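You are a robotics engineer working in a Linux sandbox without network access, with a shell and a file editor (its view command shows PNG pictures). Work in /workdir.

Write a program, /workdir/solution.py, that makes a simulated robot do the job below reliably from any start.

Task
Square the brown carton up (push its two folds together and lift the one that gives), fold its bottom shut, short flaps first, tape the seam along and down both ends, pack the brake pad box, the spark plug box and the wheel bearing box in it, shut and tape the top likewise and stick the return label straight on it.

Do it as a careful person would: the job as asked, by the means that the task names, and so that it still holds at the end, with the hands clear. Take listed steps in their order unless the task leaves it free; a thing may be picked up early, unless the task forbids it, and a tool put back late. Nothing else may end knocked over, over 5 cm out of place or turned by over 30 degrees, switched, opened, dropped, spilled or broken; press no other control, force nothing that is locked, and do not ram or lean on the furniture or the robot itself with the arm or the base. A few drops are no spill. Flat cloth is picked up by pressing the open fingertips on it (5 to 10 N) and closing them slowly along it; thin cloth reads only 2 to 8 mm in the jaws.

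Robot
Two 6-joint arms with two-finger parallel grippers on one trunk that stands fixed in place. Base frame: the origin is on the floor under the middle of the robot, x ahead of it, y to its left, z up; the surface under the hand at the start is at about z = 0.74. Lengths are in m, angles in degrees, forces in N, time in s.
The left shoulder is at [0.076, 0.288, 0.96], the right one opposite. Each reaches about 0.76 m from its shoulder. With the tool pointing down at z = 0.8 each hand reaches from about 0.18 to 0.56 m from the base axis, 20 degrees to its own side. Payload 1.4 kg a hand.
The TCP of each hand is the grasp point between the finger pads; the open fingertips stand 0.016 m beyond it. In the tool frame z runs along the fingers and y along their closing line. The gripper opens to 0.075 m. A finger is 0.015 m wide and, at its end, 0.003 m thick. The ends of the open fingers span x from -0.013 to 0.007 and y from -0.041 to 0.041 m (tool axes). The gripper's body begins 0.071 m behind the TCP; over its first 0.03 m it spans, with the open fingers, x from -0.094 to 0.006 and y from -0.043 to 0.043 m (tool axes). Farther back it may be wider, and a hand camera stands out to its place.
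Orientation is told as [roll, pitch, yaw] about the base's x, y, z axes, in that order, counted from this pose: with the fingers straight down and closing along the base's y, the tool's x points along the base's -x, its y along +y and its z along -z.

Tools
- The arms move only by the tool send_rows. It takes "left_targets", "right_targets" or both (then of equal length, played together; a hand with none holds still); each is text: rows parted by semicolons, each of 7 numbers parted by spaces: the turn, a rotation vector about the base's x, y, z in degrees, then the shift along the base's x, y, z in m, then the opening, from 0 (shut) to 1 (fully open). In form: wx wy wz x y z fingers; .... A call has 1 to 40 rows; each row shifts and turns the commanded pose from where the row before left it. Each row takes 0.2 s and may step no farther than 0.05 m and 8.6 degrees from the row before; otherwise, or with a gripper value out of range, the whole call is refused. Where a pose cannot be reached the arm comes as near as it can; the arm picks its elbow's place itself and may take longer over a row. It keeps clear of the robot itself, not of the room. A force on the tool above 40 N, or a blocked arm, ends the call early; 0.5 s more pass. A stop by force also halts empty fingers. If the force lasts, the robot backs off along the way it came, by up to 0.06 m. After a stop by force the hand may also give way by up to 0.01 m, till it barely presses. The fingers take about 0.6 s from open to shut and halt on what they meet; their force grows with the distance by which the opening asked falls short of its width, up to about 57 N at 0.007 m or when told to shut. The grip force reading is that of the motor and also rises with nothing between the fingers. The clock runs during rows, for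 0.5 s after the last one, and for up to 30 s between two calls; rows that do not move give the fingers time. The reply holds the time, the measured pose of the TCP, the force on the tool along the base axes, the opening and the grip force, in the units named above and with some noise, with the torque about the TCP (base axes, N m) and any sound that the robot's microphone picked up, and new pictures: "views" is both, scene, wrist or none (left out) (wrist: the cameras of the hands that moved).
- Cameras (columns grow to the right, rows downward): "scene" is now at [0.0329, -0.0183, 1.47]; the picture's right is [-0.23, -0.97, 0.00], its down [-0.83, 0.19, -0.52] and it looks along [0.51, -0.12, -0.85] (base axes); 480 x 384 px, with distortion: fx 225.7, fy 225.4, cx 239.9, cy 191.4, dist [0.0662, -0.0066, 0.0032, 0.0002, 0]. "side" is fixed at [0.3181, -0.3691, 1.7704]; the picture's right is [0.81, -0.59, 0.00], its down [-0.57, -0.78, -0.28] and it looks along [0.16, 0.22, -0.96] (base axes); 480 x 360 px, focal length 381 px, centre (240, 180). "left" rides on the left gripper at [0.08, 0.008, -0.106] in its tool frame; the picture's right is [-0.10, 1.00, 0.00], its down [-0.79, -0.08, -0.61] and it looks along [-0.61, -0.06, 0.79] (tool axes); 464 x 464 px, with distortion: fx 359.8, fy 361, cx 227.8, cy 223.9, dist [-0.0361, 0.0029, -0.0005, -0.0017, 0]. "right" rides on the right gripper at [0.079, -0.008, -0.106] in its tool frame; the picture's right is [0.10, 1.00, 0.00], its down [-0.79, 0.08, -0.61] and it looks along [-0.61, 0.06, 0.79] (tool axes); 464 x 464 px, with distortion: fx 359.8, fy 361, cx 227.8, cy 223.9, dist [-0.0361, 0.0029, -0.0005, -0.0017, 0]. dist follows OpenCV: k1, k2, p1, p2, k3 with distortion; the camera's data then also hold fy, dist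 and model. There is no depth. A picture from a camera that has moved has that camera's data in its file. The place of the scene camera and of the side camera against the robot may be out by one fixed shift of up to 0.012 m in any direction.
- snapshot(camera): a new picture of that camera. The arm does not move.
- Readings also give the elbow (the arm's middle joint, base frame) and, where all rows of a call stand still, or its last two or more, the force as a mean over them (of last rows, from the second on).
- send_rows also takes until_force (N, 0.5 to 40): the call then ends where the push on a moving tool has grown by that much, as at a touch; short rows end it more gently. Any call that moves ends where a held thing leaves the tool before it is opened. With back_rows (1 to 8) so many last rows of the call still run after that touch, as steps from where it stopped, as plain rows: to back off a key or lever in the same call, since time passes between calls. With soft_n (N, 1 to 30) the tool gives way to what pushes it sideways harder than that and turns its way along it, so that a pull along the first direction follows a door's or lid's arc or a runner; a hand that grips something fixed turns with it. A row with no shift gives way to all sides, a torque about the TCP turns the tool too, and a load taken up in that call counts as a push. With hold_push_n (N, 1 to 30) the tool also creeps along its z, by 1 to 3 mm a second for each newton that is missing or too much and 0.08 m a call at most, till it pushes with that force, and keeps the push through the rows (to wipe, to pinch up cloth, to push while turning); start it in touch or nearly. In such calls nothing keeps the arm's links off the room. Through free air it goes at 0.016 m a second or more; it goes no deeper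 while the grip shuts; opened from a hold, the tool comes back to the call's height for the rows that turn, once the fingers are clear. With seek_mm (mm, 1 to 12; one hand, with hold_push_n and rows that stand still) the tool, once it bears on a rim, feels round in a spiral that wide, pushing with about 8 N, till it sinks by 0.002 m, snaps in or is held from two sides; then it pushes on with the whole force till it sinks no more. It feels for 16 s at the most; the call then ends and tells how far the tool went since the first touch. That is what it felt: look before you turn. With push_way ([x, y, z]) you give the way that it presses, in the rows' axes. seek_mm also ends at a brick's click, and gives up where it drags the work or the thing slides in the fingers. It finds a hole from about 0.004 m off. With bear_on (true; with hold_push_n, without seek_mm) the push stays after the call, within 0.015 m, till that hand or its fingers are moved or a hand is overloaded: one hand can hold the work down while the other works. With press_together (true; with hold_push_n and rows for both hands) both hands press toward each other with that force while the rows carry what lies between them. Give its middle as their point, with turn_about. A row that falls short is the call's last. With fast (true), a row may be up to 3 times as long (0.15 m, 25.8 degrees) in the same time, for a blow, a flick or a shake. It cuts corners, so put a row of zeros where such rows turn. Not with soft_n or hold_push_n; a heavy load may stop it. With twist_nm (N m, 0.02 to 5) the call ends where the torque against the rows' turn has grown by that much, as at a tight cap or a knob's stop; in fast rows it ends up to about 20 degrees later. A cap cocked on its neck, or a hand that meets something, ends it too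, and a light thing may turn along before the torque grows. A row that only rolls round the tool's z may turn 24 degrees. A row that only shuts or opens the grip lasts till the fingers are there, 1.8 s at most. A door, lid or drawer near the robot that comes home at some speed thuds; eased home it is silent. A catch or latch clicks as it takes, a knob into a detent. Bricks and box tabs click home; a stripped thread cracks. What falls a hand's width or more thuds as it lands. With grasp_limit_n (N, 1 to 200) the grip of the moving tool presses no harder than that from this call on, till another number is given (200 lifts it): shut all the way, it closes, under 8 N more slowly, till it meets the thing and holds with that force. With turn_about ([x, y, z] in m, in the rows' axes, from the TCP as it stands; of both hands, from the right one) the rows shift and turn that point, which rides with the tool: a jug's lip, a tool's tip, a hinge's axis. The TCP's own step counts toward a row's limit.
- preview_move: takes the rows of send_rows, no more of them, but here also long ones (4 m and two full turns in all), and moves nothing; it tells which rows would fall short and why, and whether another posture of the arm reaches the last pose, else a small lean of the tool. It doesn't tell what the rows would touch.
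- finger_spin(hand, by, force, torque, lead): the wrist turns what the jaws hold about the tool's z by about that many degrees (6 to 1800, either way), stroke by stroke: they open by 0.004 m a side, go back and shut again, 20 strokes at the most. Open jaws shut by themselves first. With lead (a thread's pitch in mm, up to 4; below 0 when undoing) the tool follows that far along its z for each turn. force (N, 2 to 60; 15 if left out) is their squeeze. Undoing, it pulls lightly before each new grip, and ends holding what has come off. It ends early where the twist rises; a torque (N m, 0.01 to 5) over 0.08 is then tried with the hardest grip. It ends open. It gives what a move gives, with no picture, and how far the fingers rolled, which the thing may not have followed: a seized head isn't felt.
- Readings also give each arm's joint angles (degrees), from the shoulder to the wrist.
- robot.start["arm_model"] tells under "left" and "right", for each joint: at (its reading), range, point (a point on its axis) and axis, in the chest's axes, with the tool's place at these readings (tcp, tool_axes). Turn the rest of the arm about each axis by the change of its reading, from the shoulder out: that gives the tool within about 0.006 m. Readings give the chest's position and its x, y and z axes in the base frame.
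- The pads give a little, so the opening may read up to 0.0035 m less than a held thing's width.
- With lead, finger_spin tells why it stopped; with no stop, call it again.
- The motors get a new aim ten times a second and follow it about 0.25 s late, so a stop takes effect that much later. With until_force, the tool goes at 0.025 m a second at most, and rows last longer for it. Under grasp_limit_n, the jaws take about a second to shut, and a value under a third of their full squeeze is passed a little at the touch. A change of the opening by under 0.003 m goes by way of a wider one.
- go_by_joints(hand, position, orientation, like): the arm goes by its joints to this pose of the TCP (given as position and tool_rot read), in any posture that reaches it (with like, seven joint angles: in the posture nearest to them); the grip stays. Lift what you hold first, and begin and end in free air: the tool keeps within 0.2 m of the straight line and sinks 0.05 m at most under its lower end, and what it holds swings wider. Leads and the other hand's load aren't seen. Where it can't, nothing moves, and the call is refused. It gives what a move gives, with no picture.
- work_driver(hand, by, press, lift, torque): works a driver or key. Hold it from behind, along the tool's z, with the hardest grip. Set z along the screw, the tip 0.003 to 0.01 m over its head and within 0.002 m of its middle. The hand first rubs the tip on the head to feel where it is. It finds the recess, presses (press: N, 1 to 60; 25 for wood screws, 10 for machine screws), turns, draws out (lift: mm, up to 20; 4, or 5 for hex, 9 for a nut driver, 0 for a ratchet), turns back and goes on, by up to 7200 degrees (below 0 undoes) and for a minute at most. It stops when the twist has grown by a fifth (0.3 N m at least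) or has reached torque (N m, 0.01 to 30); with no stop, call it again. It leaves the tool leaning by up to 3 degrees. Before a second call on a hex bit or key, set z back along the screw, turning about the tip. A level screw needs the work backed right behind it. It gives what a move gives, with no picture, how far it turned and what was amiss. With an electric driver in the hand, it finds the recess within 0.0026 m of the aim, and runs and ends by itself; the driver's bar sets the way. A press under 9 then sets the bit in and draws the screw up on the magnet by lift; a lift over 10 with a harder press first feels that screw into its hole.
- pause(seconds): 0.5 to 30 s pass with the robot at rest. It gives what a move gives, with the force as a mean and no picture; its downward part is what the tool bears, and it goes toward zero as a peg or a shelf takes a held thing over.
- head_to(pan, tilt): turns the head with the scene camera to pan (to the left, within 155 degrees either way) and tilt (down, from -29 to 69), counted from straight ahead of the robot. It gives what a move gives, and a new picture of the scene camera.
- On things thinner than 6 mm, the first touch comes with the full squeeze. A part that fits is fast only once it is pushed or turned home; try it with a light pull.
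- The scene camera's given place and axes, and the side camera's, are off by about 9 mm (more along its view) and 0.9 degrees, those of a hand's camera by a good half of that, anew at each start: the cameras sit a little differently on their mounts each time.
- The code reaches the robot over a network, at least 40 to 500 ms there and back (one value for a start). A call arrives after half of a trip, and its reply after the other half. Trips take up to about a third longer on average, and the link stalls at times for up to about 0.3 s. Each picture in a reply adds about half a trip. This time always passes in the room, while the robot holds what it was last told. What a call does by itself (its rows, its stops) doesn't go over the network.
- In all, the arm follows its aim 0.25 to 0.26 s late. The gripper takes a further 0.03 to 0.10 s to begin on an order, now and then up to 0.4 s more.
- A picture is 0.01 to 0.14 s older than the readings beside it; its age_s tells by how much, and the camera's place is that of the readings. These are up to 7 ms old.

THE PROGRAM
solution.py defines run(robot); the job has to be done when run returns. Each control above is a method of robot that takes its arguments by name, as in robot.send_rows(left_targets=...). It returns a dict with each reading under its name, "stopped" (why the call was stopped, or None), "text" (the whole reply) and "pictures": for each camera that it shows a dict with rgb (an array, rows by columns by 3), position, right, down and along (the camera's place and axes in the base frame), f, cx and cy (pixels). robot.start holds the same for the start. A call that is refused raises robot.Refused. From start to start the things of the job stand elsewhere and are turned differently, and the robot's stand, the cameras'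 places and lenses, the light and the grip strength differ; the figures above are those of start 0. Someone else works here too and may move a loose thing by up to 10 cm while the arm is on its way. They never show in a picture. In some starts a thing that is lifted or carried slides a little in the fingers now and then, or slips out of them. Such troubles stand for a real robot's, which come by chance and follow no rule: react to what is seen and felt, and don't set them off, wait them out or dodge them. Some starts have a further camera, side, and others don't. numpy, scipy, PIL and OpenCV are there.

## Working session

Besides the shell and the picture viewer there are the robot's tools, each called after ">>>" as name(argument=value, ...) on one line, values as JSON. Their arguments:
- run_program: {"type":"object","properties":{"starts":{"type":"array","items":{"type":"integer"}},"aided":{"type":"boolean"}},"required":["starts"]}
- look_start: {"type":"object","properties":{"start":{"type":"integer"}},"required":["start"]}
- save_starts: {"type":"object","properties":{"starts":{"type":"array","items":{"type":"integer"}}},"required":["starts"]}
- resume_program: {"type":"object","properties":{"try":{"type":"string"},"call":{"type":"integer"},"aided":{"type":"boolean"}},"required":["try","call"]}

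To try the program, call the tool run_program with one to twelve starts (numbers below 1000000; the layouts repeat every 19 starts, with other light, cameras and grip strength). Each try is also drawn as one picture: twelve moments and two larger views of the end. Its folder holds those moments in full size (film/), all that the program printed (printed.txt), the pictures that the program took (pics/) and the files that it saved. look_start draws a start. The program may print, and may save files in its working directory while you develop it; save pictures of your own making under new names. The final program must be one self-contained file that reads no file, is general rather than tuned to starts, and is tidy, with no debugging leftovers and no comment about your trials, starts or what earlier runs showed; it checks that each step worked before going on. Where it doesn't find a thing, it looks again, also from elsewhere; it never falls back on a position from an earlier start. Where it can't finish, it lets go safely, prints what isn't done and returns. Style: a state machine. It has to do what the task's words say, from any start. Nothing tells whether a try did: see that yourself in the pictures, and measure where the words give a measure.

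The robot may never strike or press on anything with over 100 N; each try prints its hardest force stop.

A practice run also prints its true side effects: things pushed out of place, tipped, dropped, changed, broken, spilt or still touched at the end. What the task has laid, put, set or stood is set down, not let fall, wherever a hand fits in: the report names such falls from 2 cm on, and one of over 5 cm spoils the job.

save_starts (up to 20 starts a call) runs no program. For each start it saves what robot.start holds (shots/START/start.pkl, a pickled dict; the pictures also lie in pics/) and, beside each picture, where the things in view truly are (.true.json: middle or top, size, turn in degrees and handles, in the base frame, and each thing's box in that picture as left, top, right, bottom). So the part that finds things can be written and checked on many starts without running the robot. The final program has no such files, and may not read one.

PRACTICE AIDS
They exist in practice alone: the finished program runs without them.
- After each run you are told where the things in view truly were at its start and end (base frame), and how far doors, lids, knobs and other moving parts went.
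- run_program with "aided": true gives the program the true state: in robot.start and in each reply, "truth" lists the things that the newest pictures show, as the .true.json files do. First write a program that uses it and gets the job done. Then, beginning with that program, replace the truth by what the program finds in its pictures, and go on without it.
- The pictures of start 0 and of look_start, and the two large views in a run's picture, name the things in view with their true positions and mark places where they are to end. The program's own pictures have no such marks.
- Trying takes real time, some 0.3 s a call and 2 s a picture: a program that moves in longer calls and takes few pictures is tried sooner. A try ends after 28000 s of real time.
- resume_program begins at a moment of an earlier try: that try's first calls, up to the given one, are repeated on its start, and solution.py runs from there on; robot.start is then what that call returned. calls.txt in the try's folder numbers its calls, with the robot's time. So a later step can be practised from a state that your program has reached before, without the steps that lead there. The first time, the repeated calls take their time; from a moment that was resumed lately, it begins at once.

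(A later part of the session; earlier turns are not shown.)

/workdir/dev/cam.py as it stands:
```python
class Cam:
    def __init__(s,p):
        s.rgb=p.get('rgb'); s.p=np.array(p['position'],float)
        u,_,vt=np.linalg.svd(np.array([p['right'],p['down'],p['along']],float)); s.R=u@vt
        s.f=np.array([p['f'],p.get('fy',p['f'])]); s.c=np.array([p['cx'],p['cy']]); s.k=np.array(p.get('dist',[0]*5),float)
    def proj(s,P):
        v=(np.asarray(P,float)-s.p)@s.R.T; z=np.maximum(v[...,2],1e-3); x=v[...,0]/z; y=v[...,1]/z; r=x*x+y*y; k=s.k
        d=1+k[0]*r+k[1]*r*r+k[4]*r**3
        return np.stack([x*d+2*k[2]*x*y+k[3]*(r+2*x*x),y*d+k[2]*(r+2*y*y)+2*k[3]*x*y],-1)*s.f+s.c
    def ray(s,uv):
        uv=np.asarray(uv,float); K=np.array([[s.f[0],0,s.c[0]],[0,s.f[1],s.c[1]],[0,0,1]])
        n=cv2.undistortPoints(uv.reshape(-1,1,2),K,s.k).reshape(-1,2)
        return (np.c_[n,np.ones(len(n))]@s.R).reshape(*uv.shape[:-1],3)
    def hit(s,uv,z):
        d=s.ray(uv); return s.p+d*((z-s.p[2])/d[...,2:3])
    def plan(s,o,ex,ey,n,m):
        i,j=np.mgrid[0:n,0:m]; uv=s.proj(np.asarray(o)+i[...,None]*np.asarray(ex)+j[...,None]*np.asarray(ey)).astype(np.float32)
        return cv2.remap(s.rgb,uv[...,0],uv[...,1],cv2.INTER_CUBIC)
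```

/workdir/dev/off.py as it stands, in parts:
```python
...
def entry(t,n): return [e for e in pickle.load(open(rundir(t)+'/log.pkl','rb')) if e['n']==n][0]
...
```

```bash
cd /workdir; cat dev/mont.py; cat dev/off.py; cat dev/b.sh; cat dev/hook.py
```

```text
import sys,glob,os
from PIL import Image,ImageDraw
# usage: mont.py cols scale [crop=l,t,r,b] [rot] files...
a=sys.argv[1:]; cols=int(a[0]); sc=float(a[1]); crop=None; rot=False; fs=[]
for x in a[2:]:
    if x.startswith('crop='): crop=tuple(map(int,x[5:].split(',')))
    elif x=='rot': rot=True
    else: fs.append(x)
ims=[]
for f in fs:
    m=Image.open(f).convert('RGB')
    if rot and ('left' in f or 'right' in f): m=m.rotate(180)
    if crop: m=m.crop(crop)
    m=m.resize((int(m.width*sc),int(m.height*sc)),Image.LANCZOS)
    ImageDraw.Draw(m).text((3,3),os.path.basename(f)[:-4],fill=(255,255,0)); ims.append(m)
w=max(m.width for m in ims); h=max(m.height for m in ims)
W=Image.new('RGB',(w*min(cols,len(ims)),h*((len(ims)+cols-1)//cols)))
for i,m in enumerate(ims): W.paste(m,((i%cols)*w,(i//cols)*h))
W.save('/workdir/v/a.png'); print(W.size)
import pickle,glob,json
exec(open('/workdir/dev/kin.py').read()); exec(open('/workdir/dev/cam.py').read())
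np.set_printoptions(precision=4,suppress=True,linewidth=200)
def shot(i,c): return Cam(pickle.load(open(f'/workdir/shots/{i}/start.pkl','rb'))['pictures'][c])
def rundir(t): return glob.glob(f'/workdir/runs/{int(t):03d}_*')[0]
def entry(t,n): return [e for e in pickle.load(open(rundir(t)+'/log.pkl','rb')) if e['n']==n][0]
def pic(t,n,c): return Cam(dict(entry(t,n)['pics'][c],rgb=cv2.imread(rundir(t)+'/c%03d_%s.png'%(n,c))[:,:,::-1].copy()))
def save(ims,cols=9,name='a'):
    h=max(m.shape[0] for m in ims); w=max(m.shape[1] for m in ims); cols=min(cols,len(ims)); W=np.zeros((h*((len(ims)+cols-1)//cols),w*cols,3),np.uint8)
    for i,m in enumerate(ims): W[i//cols*h:i//cols*h+m.shape[0],i%cols*w:i%cols*w+m.shape[1]]=m
    cv2.imwrite(f'/workdir/v/{name}.png',W[:,:,::-1])
#!/bin/bash
# b.sh try call files...   (try=- and call=start for a fresh run)
cd /workdir; t=$1; c=$2; shift 2
if [ $t = - ]; then echo > /tmp/st.py; a=$c; else python3 dev/st.py $t $c > /tmp/st.py; a="$t $c"; fi
cat src/a_geo.py src/b_body.py src/c_model.py dev/hook.py /tmp/st.py "$@" > solution.py
python3 dev/dry2.py $a 2>&1 | grep -vE "^[0-9]+ .*Fl \["
import pickle, sys, time
np.set_printoptions(precision=4,suppress=True,linewidth=200)
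A=vec
def R2rpy(R): return Rotation.from_matrix(R@DOWN).as_euler('xyz',degrees=True)
class Dev(Body):
    def __init__(s,robot,state=None):
        if state and 'arm_model' not in robot.start:
            robot.start['arm_model']=ARM
        Body.__init__(s,robot); s.log=[]; s.n=0; s.last=robot.start
        if state:
            s.aim={h:(np.array(state[h][0]),tool(*state[h][1])) for h in HANDS}; s.opening={h:state[h][2] for h in HANDS}; s.n=state['n']
    def state(s):
        d={h:([round(float(v),5) for v in s.aim[h][0]],[round(float(v),3) for v in R2rpy(s.aim[h][1])],float(s.opening[h])) for h in HANDS}; d['n']=s.n
        return d
    def call(s,name,**k):
        if s.log: s.log[-1]['state']=s.state()
        r=Body.call(s,name,**k); s.n+=1; s.last=r
        s.log.append(dict(n=s.n,name=name,state=s.state(),r={k:v for k,v in s.reading.items() if k!='pictures'},pics={c:{a:b for a,b in p.items() if a!='rgb'} for c,p in r['pictures'].items()}))
        for c,p in r['pictures'].items(): cv2.imwrite('c%03d_%s.png'%(s.n,c),np.ascontiguousarray(p['rgb'][:,:,::-1]))
        return r
    def flush(s):
        if s.log: s.log[-1]['state']=s.state()
        pickle.dump(s.log,open('log.pkl','wb'))
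    def truth(s): return {t['name']:t for t in s.last.get('truth') or []}
    def rep(s,tag='',cam='scene'):
        for c in cam.split(): s.call('snapshot',camera=c)
        T=s.truth(); c=T.get('brown carton',{})
        print(s.n,tag,'Fl',s.force('left').round(),'Fr',s.force('right').round(),c.get('centre'),c.get('yaw'),c.get('tilt'),'|',' '.join('%s %.0f'%(''.join(w[0] for w in n.split()[2:]),t['now']) for n,t in T.items() if 'now' in t and 'back wall' not in n and abs(t['now'])>2.5))
        for n,t in T.items():
            if ('tape' in n or 'strip' in n) and 'gun' not in n: print(t)
def run(robot):
    b=Dev(robot,globals().get('STATE'))
    try: exp(b)
    except Trouble as e: print('TROUBLE',b.n,e,[v for k,v in b.last.items() if 'reach' in k])
    finally: b.flush()
def seq(L): return {h:[w[h] for w in L] for h in L[0]}
ARM={'left': {'at': [35.11, 22.28, 0.0, 83.17, 74.2, 90.71, 34.28], 'range': [[-148.0, 173.0], [-88.0, 118.0], [0.0, 0.0], [2.0, 175.0], [-88.0, 88.0], [2.0, 178.0], [-118.0, 118.0]], 'point': [[0.06, 0.3, -0.0409], [0.0763, 0.2885, 0.0], [0.0763, 0.2885, 0.0], [0.1582, 0.2309, 0.2443], [0.3645, 0.0859, 0.2368], [0.3972, 0.0629, 0.1631], [0.3653, 0.0859, 0.1275]], 'axis': [[0.0, 0.0, -1.0], [0.5752, 0.818, 0.0], [0.0, 0.0, 0.0], [0.5752, 0.818, 0.0], [0.5752, 0.818, 0.0], [0.818, -0.5752, 0.006], [-0.012, -0.0068, 0.9999]], 'slides': [False, False, False, False, False, False, False], 'tcp': [0.3229, 0.0874, -0.004], 'tool_axes': [[-0.9998, 0.0145, -0.0119], [0.0144, 0.9999, 0.0069], [0.012, 0.0068, -0.9999]]}, 'right': {'at': [8.15, 2.92, 0.0, 107.4, 69.72, 90.65, 7.78], 'range': [[-148.0, 173.0], [-88.0, 118.0], [0.0, 0.0], [2.0, 175.0], [-88.0, 88.0], [2.0, 178.0], [-118.0, 118.0]], 'point': [[0.06, -0.3, -0.0409], [0.0798, -0.2971, 0.0], [0.0798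, -0.2971, 0.0], [0.0931, -0.2952, 0.2637], [0.3412, -0.2597, 0.2348], [0.3802, -0.2541, 0.1608], [0.3412, -0.2601, 0.1255]], 'axis': [[0.0, 0.0, 1.0], [-0.1417, 0.9899, 0.0], [0.0, 0.0, 0.0], [-0.1417, 0.9899, 0.0], [-0.1417, 0.9899, 0.0], [-0.9899, -0.1417, 0.0006], [0.001, -0.0113, -0.9999]], 'slides': [False, False, False, False, False, False, False], 'tcp': [0.2973, -0.2619, -0.0055], 'tool_axes': [[-1.0, -0.0064, -0.0009], [-0.0064, 0.9999, -0.0113], [0.001, -0.0113, -0.9999]]}}
```

```bash
cd /workdir && cat runs/035*/printed.txt | tail -50; python3 dev/mont.py 3 1 rot runs/035*/c195_left.png runs/035*/c199_left.png runs/035*/c202_left.png runs/035*/c205_left.png runs/035*/c208_left.png
```

```text
182  Fl [-4.  5. 19.] Fr [ 1. -0. -2.] [0.328, -0.154, 0.876] -65.0 90 | lbf 94 lw 88 fbf 90 bbf 90 rbf 97 rw 88
      read [-0.16   -0.0011 -0.0438] w [ 0.  1. -0.] | al 8 roller s -0.1505 lat 0.0107 z -0.0448
185  Fl [-3.  4. 18.] Fr [ 5. -5. -3.] [0.328, -0.154, 0.876] -65.0 90 | lbf 94 lw 88 fbf 90 bbf 90 rbf 97 rw 88
      read [-0.1385 -0.0015 -0.0496] w [-0.  1.  0.] | al 8 roller s -0.1369 lat 0.0137 z -0.0512
187  Fl [-4.  5. 19.] Fr [ 3. -6. -6.] [0.329, -0.154, 0.876] -65.0 90 | lbf 94 lw 88 fbf 90 bbf 90 rbf 97 rw 88
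      read [-0.1384  0.0008 -0.0409] w [-0.  1.  0.] | al 9 roller s -0.1367 lat 0.0142 z -0.0424
189  Fl [-4.  5. 20.] Fr [ 2. -5. -7.] [0.329, -0.154, 0.876] -65.0 90 | lbf 94 lw 88 fbf 90 bbf 90 rbf 97 rw 88
      read [-0.1382  0.0004 -0.0174] w [-0.  1.  0.] | al 9 roller s -0.1367 lat 0.0142 z -0.0194
    heard snap, rip
191  Fl [-3.  4. 17.] Fr [ 2. -4. -3.] [0.329, -0.154, 0.876] -65.0 90 | lbf 94 lw 88 fbf 90 bbf 90 rbf 97 rw 88
      read [-0.1339 -0.0032  0.006 ] w [-0.    1.   -0.02] | al 7 roller s -0.1257 lat 0.0072 z 0.0103
195  Fl [-4.  4. 18.] Fr [1. 0. 6.] [0.33, -0.153, 0.876] -65.0 90 | lbf 94 lw 88 fbf 90 bbf 90 rbf 97 rw 88
      read [-0.0827 -0.0059  0.0097] w [-0.04  1.   -0.03] | al 4 roller s -0.0777 lat 0.0032 z 0.0115
199  Fl [-4.  4. 18.] Fr [ 1. -1. -3.] [0.33, -0.153, 0.876] -65.0 90 | lbf 94 lw 88 fbf 90 bbf 90 rbf 97 rw 88
      read [-0.1438  0.0324 -0.0497] w [0.06 0.99 0.1 ] | al 15 roller s -0.1370 lat 0.0446 z -0.0494
202  Fl [-3.  4. 17.] Fr [ 3. -5. -2.] [0.33, -0.153, 0.876] -65.0 90 | lbf 94 lw 88 fbf 90 bbf 90 rbf 97 rw 88
      read [-0.1411  0.0214 -0.0553] w [0.08 0.99 0.07] | al 18 roller s -0.1381 lat 0.0397 z -0.0579
205  Fl [-3.  5. 19.] Fr [ 6. -9. -2.] [0.331, -0.153, 0.876] -65.0 90 | lbf 94 lw 88 fbf 90 bbf 90 rbf 97 rw 88
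      read [-0.1383  0.0187 -0.0553] w [0.12 0.99 0.03] | al 20 roller s -0.1367 lat 0.0418 z -0.0569
208  Fl [-5.  8. 21.] Fr [  7. -14.  -3.] [0.332, -0.148, 0.88] -64.0 90 | lbf 94 lw 88 fbf 90 bbf 90 rbf 97 rw 88 ftf -3
      read [-0.1246  0.0147 -0.0481] w [0.12 0.99 0.01] | al 24 roller s -0.1350 lat 0.0382 z -0.0483
(1392, 928)
```

View /workdir/v/a.png

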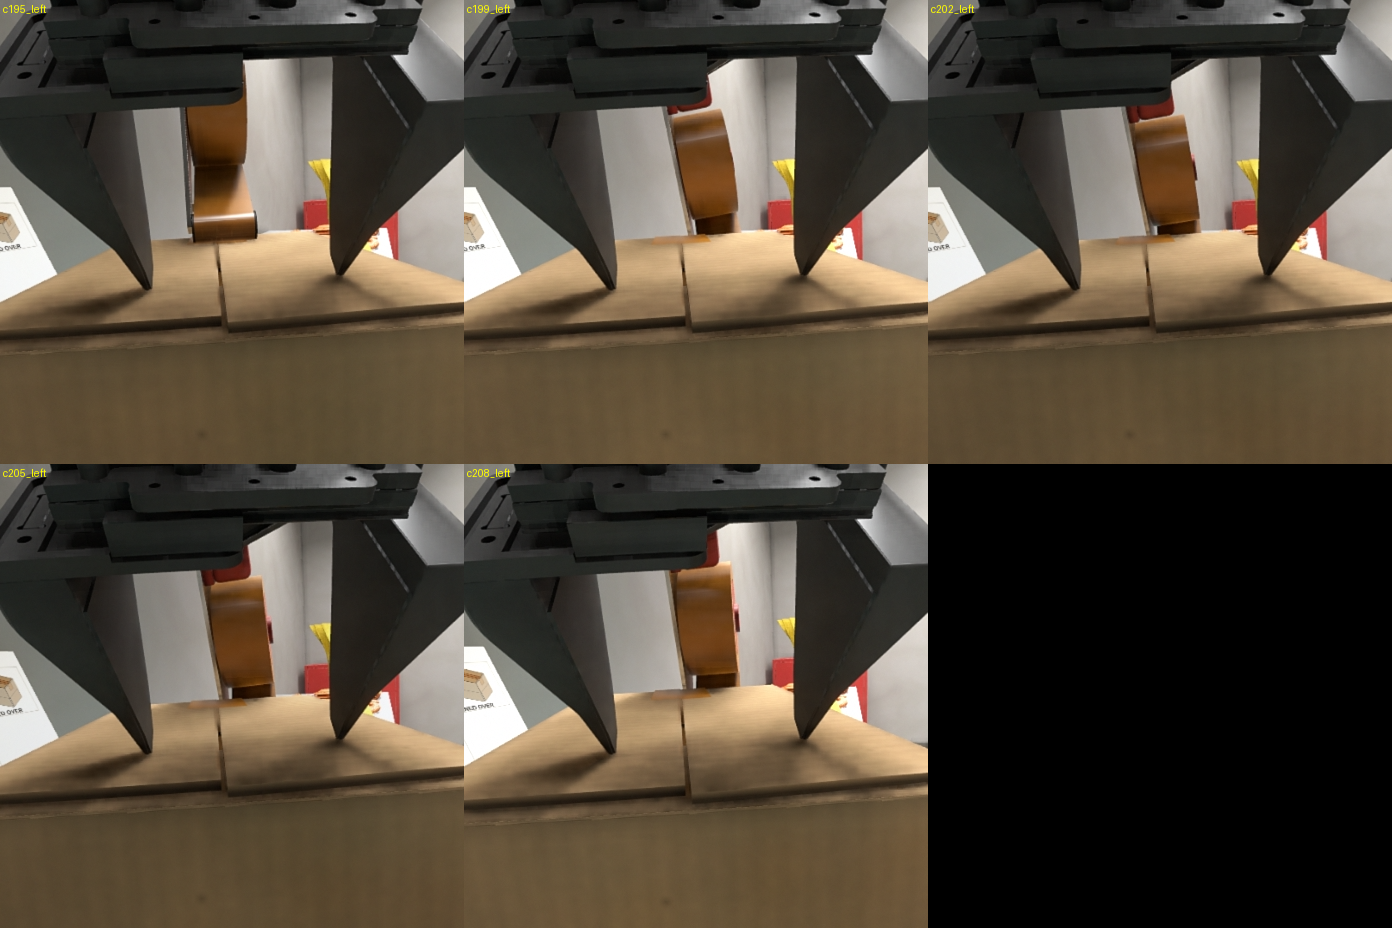

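```bash
cd /workdir && python3 dev/mont.py 3 2.5 crop=100,40,300,200 runs/035*/c189_side.png runs/035*/c191_side.png runs/035*/c194_side.png runs/035*/c198_side.png runs/035*/c201_side.png runs/035*/c207_side.png; python3 - <<'E'
exec(open('dev/off.py').read())
for n in (189,190,191,192,193,194,195,196):
    e=entry(35,n); print(n,e['name'],e['r'].get('heard'),[t['name'] for t in e['r'].get('truth',[])] if n in(191,194,195) else '')
print(entry(35,190)['r']['text'][:1500])
E
```

```text
(1500, 800)
189 snapshot rip 
190 send_rows snap, rip 
191 snapshot snap, rip ['brown carton', 'brake pad box', 'brown carton inside', 'spark plug box', 'wheel bearing box', 'return label', 'brown carton left bottom flap', 'red tape gun', 'brown carton left wall', 'brown carton front bottom flap', 'brown carton back bottom flap', 'brown carton back wall', 'brown carton left top flap', 'brown carton right bottom flap', 'brown carton front top flap', 'brown carton right wall']
192 send_rows rip 
193 send_rows rip 
194 snapshot rip ['brown carton', 'brake pad box', 'brown carton inside', 'spark plug box', 'wheel bearing box', 'return label', 'brown carton left bottom flap', 'red tape gun', 'brown carton left wall', 'brown carton front bottom flap', 'brown carton back bottom flap', 'brown carton left top flap', 'brown carton right bottom flap', 'brown carton front top flap', 'brown carton right wall', 'label feeder']
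195 snapshot rip ['brown carton', 'brake pad box', 'brown carton inside', 'spark plug box', 'wheel bearing box', 'return label', 'brown carton left bottom flap', 'red tape gun', 'brown carton left wall', 'brown carton front bottom flap', 'brown carton back bottom flap', 'brown carton left top flap', 'brown carton right bottom flap', 'brown carton front top flap', 'brown carton right wall', 'label feeder']
196 send_rows rip, snap 
t: 269.9
left_position: [0.3698, -0.0433, 0.9363]
left_tool_rot: [-0.7, -41.9, -64.3]
left_ft_force: [-2.6, 4.1, 17.0]
left_ft_torque: [0.0, -0.21, 0.11]
left_opening: 0.0745
left_gripper_force: 0.1
left_joint angles: [44.4, 17.1, 0.0, 101.9, 21.1, 76.3, -15.1]
left_elbow: [0.13, 0.2324, 1.2103]
right_position: [0.4673, -0.2389, 1.1327]
right_tool_rot: [-27.7, -68.7, 51.0]
right_ft_force: [1.9, -3.9, -2.8]
right_ft_torque: [-0.68, -0.27, -0.04]
right_opening: 0.0218
right_gripper_force: 51.0
right_joint angles: [3.3, -14.9, 0.0, 110.3, 14.3, 72.7, -16.4]
right_elbow: [0.0102, -0.303, 1.2166]
right joints allow a turn about the tool's z of: [130.0, -110.0]
chest position: [-0.0003, 0.0001, 0.96]
chest axes: [[1.0, 0.0, 0.0002], [0.0, 1.0, 0.0], [-0.0002, 0.0, 1.0]]
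head pan, tilt: [-35.0, 55.0]
heard: snap, rip
```

View /workdir/v/a.png

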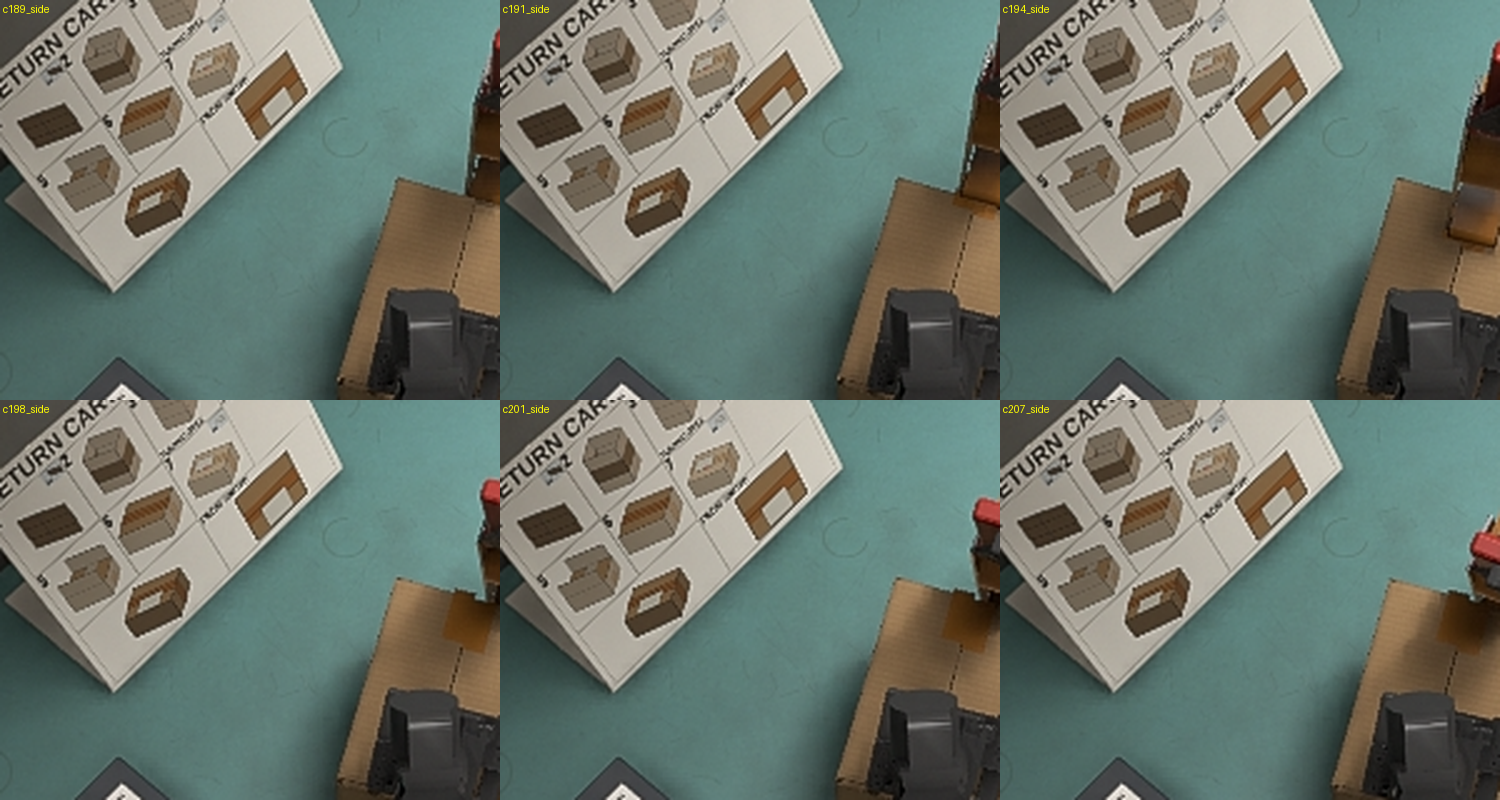

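```bash
cd /workdir && cat src/a_geo.py src/b_body.py src/c_model.py; ls runs/033*/*right*
```

```text
import math
from collections import namedtuple

import cv2
import numpy as np
from scipy.optimize import least_squares
from scipy.spatial.transform import Rotation

X, Y, Z = np.eye(3)
HANDS = ('left', 'right')
SIDE = {'left': 1, 'right': -1}
OTHER = {'left': 'right', 'right': 'left'}
DOWN = np.diag([-1.0, 1.0, -1.0])
TIP = 0.016


# ---------------------------------------------------------------- geometry

def vec(*values):
    return np.array(values, float)


def unit(v):
    return v / np.linalg.norm(v, axis=-1, keepdims=True)


def turn(degrees):
    """The rotation matrix of a rotation vector given in degrees."""
    return Rotation.from_rotvec(np.radians(degrees)).as_matrix()


def turn_of(R):
    return np.degrees(Rotation.from_matrix(R).as_rotvec())


def yawed(degrees):
    return turn(degrees * Z)


def heading(v):
    return math.degrees(math.atan2(v[1], v[0]))


def wrap(degrees, period=360.0):
    return (degrees + period / 2) % period - period / 2


def tool(roll, pitch, yaw):
    """The tool's axes (as columns) for an orientation as the robot tells it."""
    return Rotation.from_euler('xyz', [roll, pitch, yaw], degrees=True).as_matrix() @ DOWN


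def behind(tip, R):
    """The TCP that puts the fingertips at tip."""
    return tip - TIP * R[..., 2]


Block = namedtuple('Block', 'centre axes half')


def distance_to(points, block):
    """Signed distance of points from a block."""
    d = np.abs((points - block.centre) @ block.axes) - block.half
    return np.linalg.norm(np.maximum(d, 0), axis=-1) + np.minimum(d.max(-1), 0)


# ---------------------------------------------------------------- the arms

def hand_spheres(opening):
    """Spheres (x, y, z, radius) that cover the gripper, in tool axes. The fingertips come first."""
    gap = 0.0375 * opening
    finger = [(-0.007, 0.001, 0.012, 0.004), (0.002, 0.001, 0.012, 0.004), (-0.017, 0.003, -0.002, 0.005),
              (0.001, 0.003, -0.002, 0.005), (-0.032, 0.005, -0.018, 0.007), (-0.016, 0.005, -0.018, 0.007),
              (0.0, 0.006, -0.018, 0.007), (-0.048, 0.008, -0.035, 0.009), (-0.025, 0.009, -0.035, 0.01),
              (-0.003, 0.011, -0.035, 0.011), (-0.072, 0.016, -0.058, 0.014), (-0.04, 0.018, -0.057, 0.016),
              (-0.007, 0.02, -0.057, 0.016)]
    spheres = [(x, s * (gap + y), z, r) for x, y, z, r in finger for s in (1, -1)]
    spheres += [(x, y, -0.083, 0.016) for x in (-0.08, -0.044, -0.008) for y in (-0.029, 0, 0.029)]
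    spheres += [(-0.044, 0, z, 0.034) for z in (-0.11, -0.14, -0.17)]
    spheres += [(x, 0, -0.117, 0.009) for x in (0.005, 0.02, 0.035, 0.05, 0.065)] + [(0.087, 0, -0.113, 0.021)]
    return np.array(spheres)


class Arm:
    """Closed-form kinematics of one arm, derived from the model that the robot gives.

    Angles (radians): heading, lean of the upper arm, elbow, wrist pitch, wrist swing and wrist roll.
    """
    JOINTS = [0, 1, 3, 4, 5, 6]
    STIFFNESS = vec(80, 80, 80, 12, 12, 12)

    def __init__(self, model, chest):
        at, span, point, axis = (np.array(model[k], float)[self.JOINTS] for k in ('at', 'range', 'point', 'axis'))
        point, tcp, R = point + chest, np.array(model['tcp']) + chest, np.array(model['tool_axes']).T
        reach = np.linalg.lstsq(np.column_stack([R[:, 2], -axis[4]]), point[4] - point[5], rcond=None)[0][0]
        wrist = point[5] + reach * R[:, 2]
        self.base = vec(point[0][0], point[0][1], point[1][2])
        self.offset = np.linalg.norm(point[1] - self.base)
        self.links = np.linalg.norm([point[2] - point[1], point[3] - point[2], wrist - point[3]], axis=1)
        self.wrist = R.T @ (wrist - tcp)
        q = self.angles(tcp, R)[0]
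        sense = np.sign((self.chain(q)[3] * axis).sum(1))
        self.limits = np.sort(q[:, None] + sense[:, None] * np.radians(span - at[:, None]), axis=1)

    def angles(self, p, R):
        """The joint angles for TCP poses, and the length that the arm has to spare there."""
        w = p + R @ self.wrist - self.base
        yaw = np.arctan2(w[..., 1], w[..., 0])
        out = np.stack([np.cos(yaw), np.sin(yaw), 0 * yaw], -1)
        z = R[..., 2]
        swing = np.arcsin(np.clip((z * np.cross(Z, out)).sum(-1), -1, 1))
        pitch = np.arctan2((z * out).sum(-1), -z[..., 2])
        hinge = -out * np.cos(pitch)[..., None] - Z * np.sin(pitch)[..., None]
        roll = np.arctan2((hinge * R[..., 1]).sum(-1), (hinge * R[..., 0]).sum(-1))
        a, b, c = self.links
        r = np.hypot(w[..., 0], w[..., 1]) - self.offset - c * np.sin(pitch)
        h = w[..., 2] + c * np.cos(pitch)
        far = np.hypot(r, h)
        lean = np.arctan2(r, h) - np.arccos(np.clip((a * a + far * far - b * b) / (2 * a * far), -1, 1))
        elbow = np.pi - np.arccos(np.clip((a * a + b * b - far * far) / (2 * a * b), -1, 1))
        return np.stack([yaw, lean, elbow, np.pi - pitch - lean - elbow, swing, roll], -1), a + b - far

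    def room(self, p, R):
        """Degrees left to the nearest joint limit; below zero, the pose is out of reach."""
        q, spare = self.angles(p, R)
        to_limit = np.degrees(np.minimum(q - self.limits[:, 0], self.limits[:, 1] - q)).min(-1)
        return np.minimum(np.minimum(to_limit, spare * 1500), 80 - np.degrees(np.abs(q[..., 4])))

    def chain(self, q):
        """TCP, tool axes, and a point and the axis of each joint."""
        yaw, lean, elbow, bend, swing, roll = (q[..., i, None] for i in range(6))
        out = np.cos(yaw) * X + np.sin(yaw) * Y
        across = np.cross(Z, out)
        pitch = np.pi - bend - lean - elbow
        shoulder = self.base + self.offset * out
        middle = shoulder + self.links[0] * (np.sin(lean) * out + np.cos(lean) * Z)
        end = middle + self.links[1] * (np.sin(lean + elbow) * out + np.cos(lean + elbow) * Z)
        link = np.sin(pitch) * out - np.cos(pitch) * Z
        wrist = end + self.links[2] * link
        z = np.cos(swing) * link + np.sin(swing) * across
        hinge = -np.cos(pitch) * out - np.sin(pitch) * Z
        x = np.cos(roll) * hinge - np.sin(roll) * np.cross(z, hinge)
        R = np.stack([x, np.cross(z, x), z], -1)
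        points = np.stack([self.base + 0 * out, shoulder, middle, end, wrist, wrist], -2)
        return wrist - R @ self.wrist, R, points, np.stack([Z + 0 * out, across, across, across, -hinge, -z], -2)

    def pushing(self, p, R, loads):
        """The command under which the soft arm rests at (p, R) while it exerts these (point, force) loads."""
        q = self.angles(p, R)[0]
        _, _, points, axes = self.chain(q)
        torque = sum(np.cross(axes, at - points) @ force for at, force in loads)
        return self.chain(q + torque / self.STIFFNESS)[:2]

    def spheres(self, q, carried):
        """Centres and radii of spheres that cover the arm and what is fixed to its tool."""
        p, R, points, axes = self.chain(q)
        _, shoulder, middle, end, wrist, _ = (points[..., i, :] for i in range(6))
        top = axes[..., 4, :]
        links = [wrist + 0.04 * top, wrist + 0.07 * top, end + 0.05 * top, end]
        links += [middle + k * (end - middle) for k in (0.8, 0.6, 0.4, 0.2, 0.0)]
        links += [shoulder + k * (middle - shoulder) for k in (0.75, 0.5, 0.25, 0.0)]
        on_tool = p[..., None, :] + carried[:, :3] @ np.swapaxes(R, -1, -2)
        radii = np.r_[carried[:, 3], 0.036, 0.036, 0.032, 0.045, [0.043] * 4, 0.06, [0.045] * 3, 0.06]
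        return np.concatenate([on_tool, np.stack(links, -2)], -2), radii


class Trouble(Exception):
    """A step did not work."""


TABLE = 0.74
FIXTURES = [Block(vec(0.5, 0, TABLE - 0.2), np.eye(3), vec(1, 2, 0.2)),
            Block(vec(-0.04, 0, 0.7), np.eye(3), vec(0.2, 0.42, 0.2)),
            Block(vec(-0.04, 0, 1.2), np.eye(3), vec(0.06, 0.05, 0.3))]


class Body:
    """The robot's calls, the commanded poses that persist between them, and moves that keep clear of things."""

    def __init__(self, robot):
        self.robot = robot
        self.reading = robot.start
        self.arms = {h: Arm(robot.start['arm_model'][h], np.array(robot.start['chest position'])) for h in HANDS}
        self.aim = {h: self.pose(h) for h in HANDS}
        self.opening = {h: 1.0 for h in HANDS}
        self.load = {h: np.zeros((0, 4)) for h in HANDS}
        self.random = np.random.default_rng(0)

    def call(self, name, **arguments):
        try:
            reply = getattr(self.robot, name)(**arguments)
        except self.robot.Refused as refusal:
            raise Trouble('a call was refused: %s' % refusal)
        self.reading = {**self.reading, **reply}
        return reply

    def pose(self, h):
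        return np.array(self.reading[h + '_position']), tool(*self.reading[h + '_tool_rot'])

    def force(self, h):
        return np.array(self.reading[h + '_ft_force'])

    def width(self, h):
        return self.reading[h + '_opening']

    def follow(self, paths, step=0.04, swing=8.0, rest=0, **options):
        """Send the hands through lists of poses, side by side. A third entry in a pose sets the opening."""
        paths = {h: [path] if isinstance(path, tuple) else list(path) for h, path in paths.items()}
        rows, aims = {h: [] for h in paths}, {h: [] for h in paths}
        now, opening = dict(self.aim), dict(self.opening)
        for i in range(max(map(len, paths.values()))):
            goals = {h: path[min(i, len(path) - 1)] for h, path in paths.items()}
            moves = {h: (turn_of(goals[h][1] @ now[h][1].T), goals[h][0] - now[h][0]) for h in paths}
            count = max(1, *(math.ceil(max(np.linalg.norm(w) / swing, np.linalg.norm(d) / step)) for w, d in moves.values()))
            for h, (w, d) in moves.items():
                opening[h] = goals[h][2] if len(goals[h]) > 2 else opening[h]
                rows[h] += [np.r_[w / count, d / count, opening[h]]] * count
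                aims[h] += [(now[h][0] + d * k / count, turn(w * k / count) @ now[h][1]) for k in range(1, count + 1)]
                now[h] = goals[h][:2]
        for h in paths:
            rows[h] += [np.r_[np.zeros(6), opening[h]]] * rest
            aims[h] += aims[h][-1:] * rest
        total = len(next(iter(rows.values())))
        for first in range(0, total, 40):
            last = min(first + 40, total)
            text = {h + '_targets': ';'.join(' '.join('%.6f' % v for v in row) for row in rows[h][first:last]) for h in paths}
            reply = self.call('send_rows', views='none', **text, **options)
            cut_short = reply['stopped'] or any('out of reach' in key for key in reply)
            for h in paths:
                self.aim[h] = self.pose(h) if cut_short else aims[h][last - 1]
                self.opening[h] = rows[h][last - 1][6]
            if cut_short:
                raise Trouble('a move was cut short: %s' % (reply['stopped'] or 'out of reach'))

    def track(self, ways, limit=15.0, gain=0.8, loads=None, **options):
        """Follow poses one by one, adding to each command what the soft arms lagged behind the one before."""
        lag = {h: np.zeros(6) for h in ways[0]} if loads is None else loads
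        for way in ways:
            goal = {h: self.arms[h].angles(*way[h][:2])[0] for h in way}
            self.follow({h: (*self.arms[h].chain(goal[h] + lag[h])[:2], *way[h][2:]) for h in way}, **options)
            for h in way:
                lag[h] = lag[h] + gain * (goal[h] - self.arms[h].angles(*self.pose(h))[0])
                lag[h] *= min(1.0, limit / max(np.linalg.norm(self.force(h)), 1.0))
        return lag

    def grip(self, h, opening, **options):
        self.follow({h: (*self.aim[h], opening)}, **options)

    def shift(self, moves, **options):
        self.follow({h: (self.aim[h][0] + d, self.aim[h][1]) for h, d in moves.items()}, **options)

    def cover(self, h, opening=None):
        return np.vstack([hand_spheres(self.opening[h] if opening is None else opening), self.load[h]])

    def gaps(self, h, q, blocks, opening=None, other=None):
        """For joint angles q, each sphere's gap to the blocks and to the other arm, and the spheres' centres."""
        centres, radii = self.arms[h].spheres(q, self.cover(h, opening))
        gap = np.min([distance_to(centres, block) for block in blocks + FIXTURES], axis=0)
        gap[..., -2:] = 1.0
        if other is not False:
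            arm = self.arms[OTHER[h]]
            spots, sizes = arm.spheres(arm.angles(*(other or self.pose(OTHER[h])))[0], self.cover(OTHER[h]))
            large = sizes > 0.0135
            large[:2] = True
            square = (centres ** 2).sum(-1)[..., None] + (spots[large] ** 2).sum(-1) - 2 * centres @ spots[large].T
            gap = np.minimum(gap, (np.sqrt(np.maximum(square, 0)) - sizes[large]).min(-1) - 0.01)
        return gap - radii, centres

    def route(self, h, start, goal, blocks, margin=0.025):
        """Joint angles along a way from start to goal that keeps off the blocks."""
        arm = self.arms[h]
        ends = np.array([arm.angles(*start)[0], arm.angles(*goal)[0]])
        end_gaps, end_centres = self.gaps(h, ends, blocks)
        low, high = np.minimum(arm.limits[:, 0] + 0.1, ends.min(0)), np.maximum(arm.limits[:, 1] - 0.1, ends.max(0))
        low[2], low[4], high[4] = min(0.4, ends[:, 2].min()), min(-1.3, ends[:, 4].min()), max(1.3, ends[:, 4].max())

        def ways(vias, count):
            knots = np.concatenate([np.tile(ends[0], (len(vias), 1, 1)), vias, np.tile(ends[1], (len(vias), 1, 1))], 1)
            k = np.arange(1, count + 1)[:, None] / count
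            return np.concatenate([knots[:, i, None] * (1 - k) + knots[:, i + 1, None] * k for i in range(3)], 1)

        def rate(vias, count=9):
            q = ways(vias, count)
            gap, centres = self.gaps(h, q, blocks)
            near = [end_gaps[i] + 0.25 * np.linalg.norm(centres - end_centres[i], axis=-1) for i in (0, 1)]
            lack = np.maximum(np.minimum(margin, np.minimum(*near)) - gap, 0).max(-1)
            length = np.linalg.norm(np.diff(q, axis=1, prepend=np.tile(ends[0], (len(q), 1, 1))) * [1, 1, 1, .5, .5, .3], axis=-1)
            return length.sum(1) + 150 * lack.max(1) + 300 * lack.mean(1), lack.max(1)

        straight = ends[0] + vec(1 / 3, 2 / 3)[:, None] * (ends[1] - ends[0])
        best = straight
        if rate(best[None], 16)[1][0] > 0.003:
            lifts = [vec(0, -a, -b, 0, 0, 0) for a in (0.1, 0.3, 0.6) for b in (-0.3, 0, 0.25, 0.5)]
            pool = np.array([base + lift for base in (straight, ends) for lift in lifts] + [straight])
            for spread in (0.4, 0.3, 0.2, 0.15, 0.1, 0.07, 0.05, 0.03):
                pool = np.clip(pool, low, high)
                elite = pool[np.argsort(rate(pool)[0])[:4]]
                best = elite[0]
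                if spread < 0.15 and rate(best[None], 16)[1][0] < 0.003:
                    break
                noise = self.random.normal(0, spread, (36, 2, 6)) * (self.random.random((36, 2, 6)) < 0.5)
                pool = np.concatenate([elite, np.repeat(elite, 9, 0) + noise])
            if rate(best[None], 16)[1][0] > 0.7 * margin:
                raise Trouble('no free way for the %s hand' % h)
        return np.vstack([ends[0], ways(best[None], 30)[0]])

    def travel(self, h, goal, blocks, step=0.045, swing=8.0):
        """Take one hand to a pose through free air."""
        p, R = self.arms[h].chain(self.route(h, self.aim[h], goal[:2], blocks))[:2]
        cost = np.maximum(np.linalg.norm(np.diff(p, axis=0), axis=1) / step,
                          np.linalg.norm(turn_of(R[1:] @ R[:-1].transpose(0, 2, 1)), axis=1) / swing)
        marks, spent = [], 0
        for i, c in enumerate(cost):
            if spent + c > 1:
                marks.append(i)
                spent = 0
            spent += c
        self.follow({h: [(p[i], R[i]) for i in marks] + [goal]}, step=step * 1.02, swing=swing * 1.02)

    def worth(self, h, p, R, scenes, opening=None, others=None, margin=0.015, touching=True):
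        """How good each way (first axis) through poses (second axis) is: 1 for ample room, below 0 for none.

        scenes holds the blocks at each pose. Fingers that are touching need less room toward their tips.
        """
        room = self.arms[h].room(p, R).min(-1)
        worth = np.minimum(room / 10, 1.0) - 5 * (room < 2)
        able = np.nonzero(room >= 2)[0]
        for k, blocks in enumerate(scenes if len(able) else []):
            q = self.arms[h].angles(p[able, k], R[able, k])[0]
            gap = self.gaps(h, q, blocks, opening, others[k] if others else False)[0]
            need = np.full(gap.shape[-1], margin)
            if touching:
                gap[:, :4] = 1.0
                need[4:26] = np.minimum(margin, 0.15 * (TIP - hand_spheres(0)[4:26, 2]))
            worth[able] = np.minimum(worth[able], (gap / need).min(-1))
        return worth

    def sweep(self, h, tips, scenes, others=None):
        """Tool axes for each place of the shut fingertips, turning little between them, and the worst worth."""
        R = leanings(range(10, 81, 10), range(-165, 181, 15), range(-120, 121, 20))
        stages = []
        for k, (tip, blocks) in enumerate(zip(tips, scenes)):
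            worth = self.worth(h, behind(tip, R)[:, None], R[:, None], [blocks], 0, others and others[k:k + 1])
            keep = np.argsort(-worth)[:500]
            cost, came = 150 * (1 - worth[keep]) ** 2, None
            if stages:
                trace = R[keep].reshape(-1, 9) @ R[stages[-1][0]].reshape(-1, 9).T
                total = stages[-1][1] + np.degrees(np.arccos(np.clip((trace - 1) / 2, -1, 1))) ** 2 / 30
                cost, came = cost + total.min(1), total.argmin(1)
            stages.append((keep, cost, came, worth[keep]))
        i, axes, worst = int(np.argmin(stages[-1][1])), [], 1.0
        for keep, _, came, worth in reversed(stages):
            axes.insert(0, R[keep[i]])
            worst, i = min(worst, worth[i]), i if came is None else came[i]
        return axes, worst


def leanings(tilts, headings, spins):
    """Tool axes for each tilt from straight down, toward each heading, with each spin about the fingers."""
    grid = np.array(np.meshgrid(headings, tilts, spins, indexing='ij')).reshape(3, -1).T
    return Rotation.from_euler('ZYZ', grid * [1, -1, 1], degrees=True).as_matrix() @ DOWN


# ---------------------------------------------------------------- the carton

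LENGTH, WIDTH, HEIGHT, FLAP, CARD = 0.24, 0.17, 0.101, 0.085, 0.004


class Carton:
    """The squared carton. Its axes run along the seam, across it, and toward the end that is worked on."""

    def __init__(self, centre, axes, flaps=(0, 0, 0, 0), legs=True):
        self.centre, self.axes, self.flaps, self.legs = centre, axes, list(flaps), legs

    def at(self, *local):
        return self.centre + self.axes @ vec(*local)

    def hinge(self, i):
        """Middle of a flap's hinge, the way out from its wall, and half its length; 0 and 1 are the short flaps."""
        sign, long = 1 - 2 * (i % 2), i > 1
        out = sign * self.axes[:, int(long)]
        middle = self.centre + out * (WIDTH if long else LENGTH) / 2 + self.axes[:, 2] * (HEIGHT / 2 - (0 if long else CARD))
        return middle, out, (LENGTH if long else WIDTH - 2 * CARD) / 2

    def flap_axes(self, i, angle):
        """The way from hinge to edge of a flap that is folded by angle, and the normal of its outer face."""
        out, up, a = self.hinge(i)[1], self.axes[:, 2], math.radians(angle)
        return up * math.cos(a) - out * math.sin(a), out * math.cos(a) + up * math.sin(a)

    def flap_block(self, i, angle):
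        middle, _, half = self.hinge(i)
        along, normal = self.flap_axes(i, angle)
        return Block(middle + along * FLAP / 2, np.column_stack([along, normal, np.cross(along, normal)]), vec(FLAP / 2, CARD / 2, half))

    def trunk(self):
        legs = FLAP if self.legs else 0
        return Block(self.at(0, 0, -legs / 2), self.axes, vec(LENGTH + CARD, WIDTH + CARD, HEIGHT + CARD + legs) / 2)

    def walls(self):
        _, _, half = self.trunk()
        depth = self.trunk().centre
        return [Block(depth + s * self.axes[:, k] * (half[k] - CARD / 2), self.axes, np.where(np.arange(3) == k, CARD / 2, half))
                for k in (0, 1) for s in (1, -1)]

    def blocks(self, hollow=False, without=()):
        flaps = [self.flap_block(i, a) for i, a in enumerate(self.flaps) if i not in without]
        return flaps + (self.walls() if hollow else [self.trunk()])

    def hull(self):
        """One block round all of it."""
        rise = FLAP * math.cos(math.radians(min(min(self.flaps), 90)))
        centre, axes, half = self.trunk()
        return Block(centre + axes[:, 2] * rise / 2, axes, half + Z * rise / 2)
runs/033_start14/c159_right.png
runs/033_start14/c167_right.png
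```

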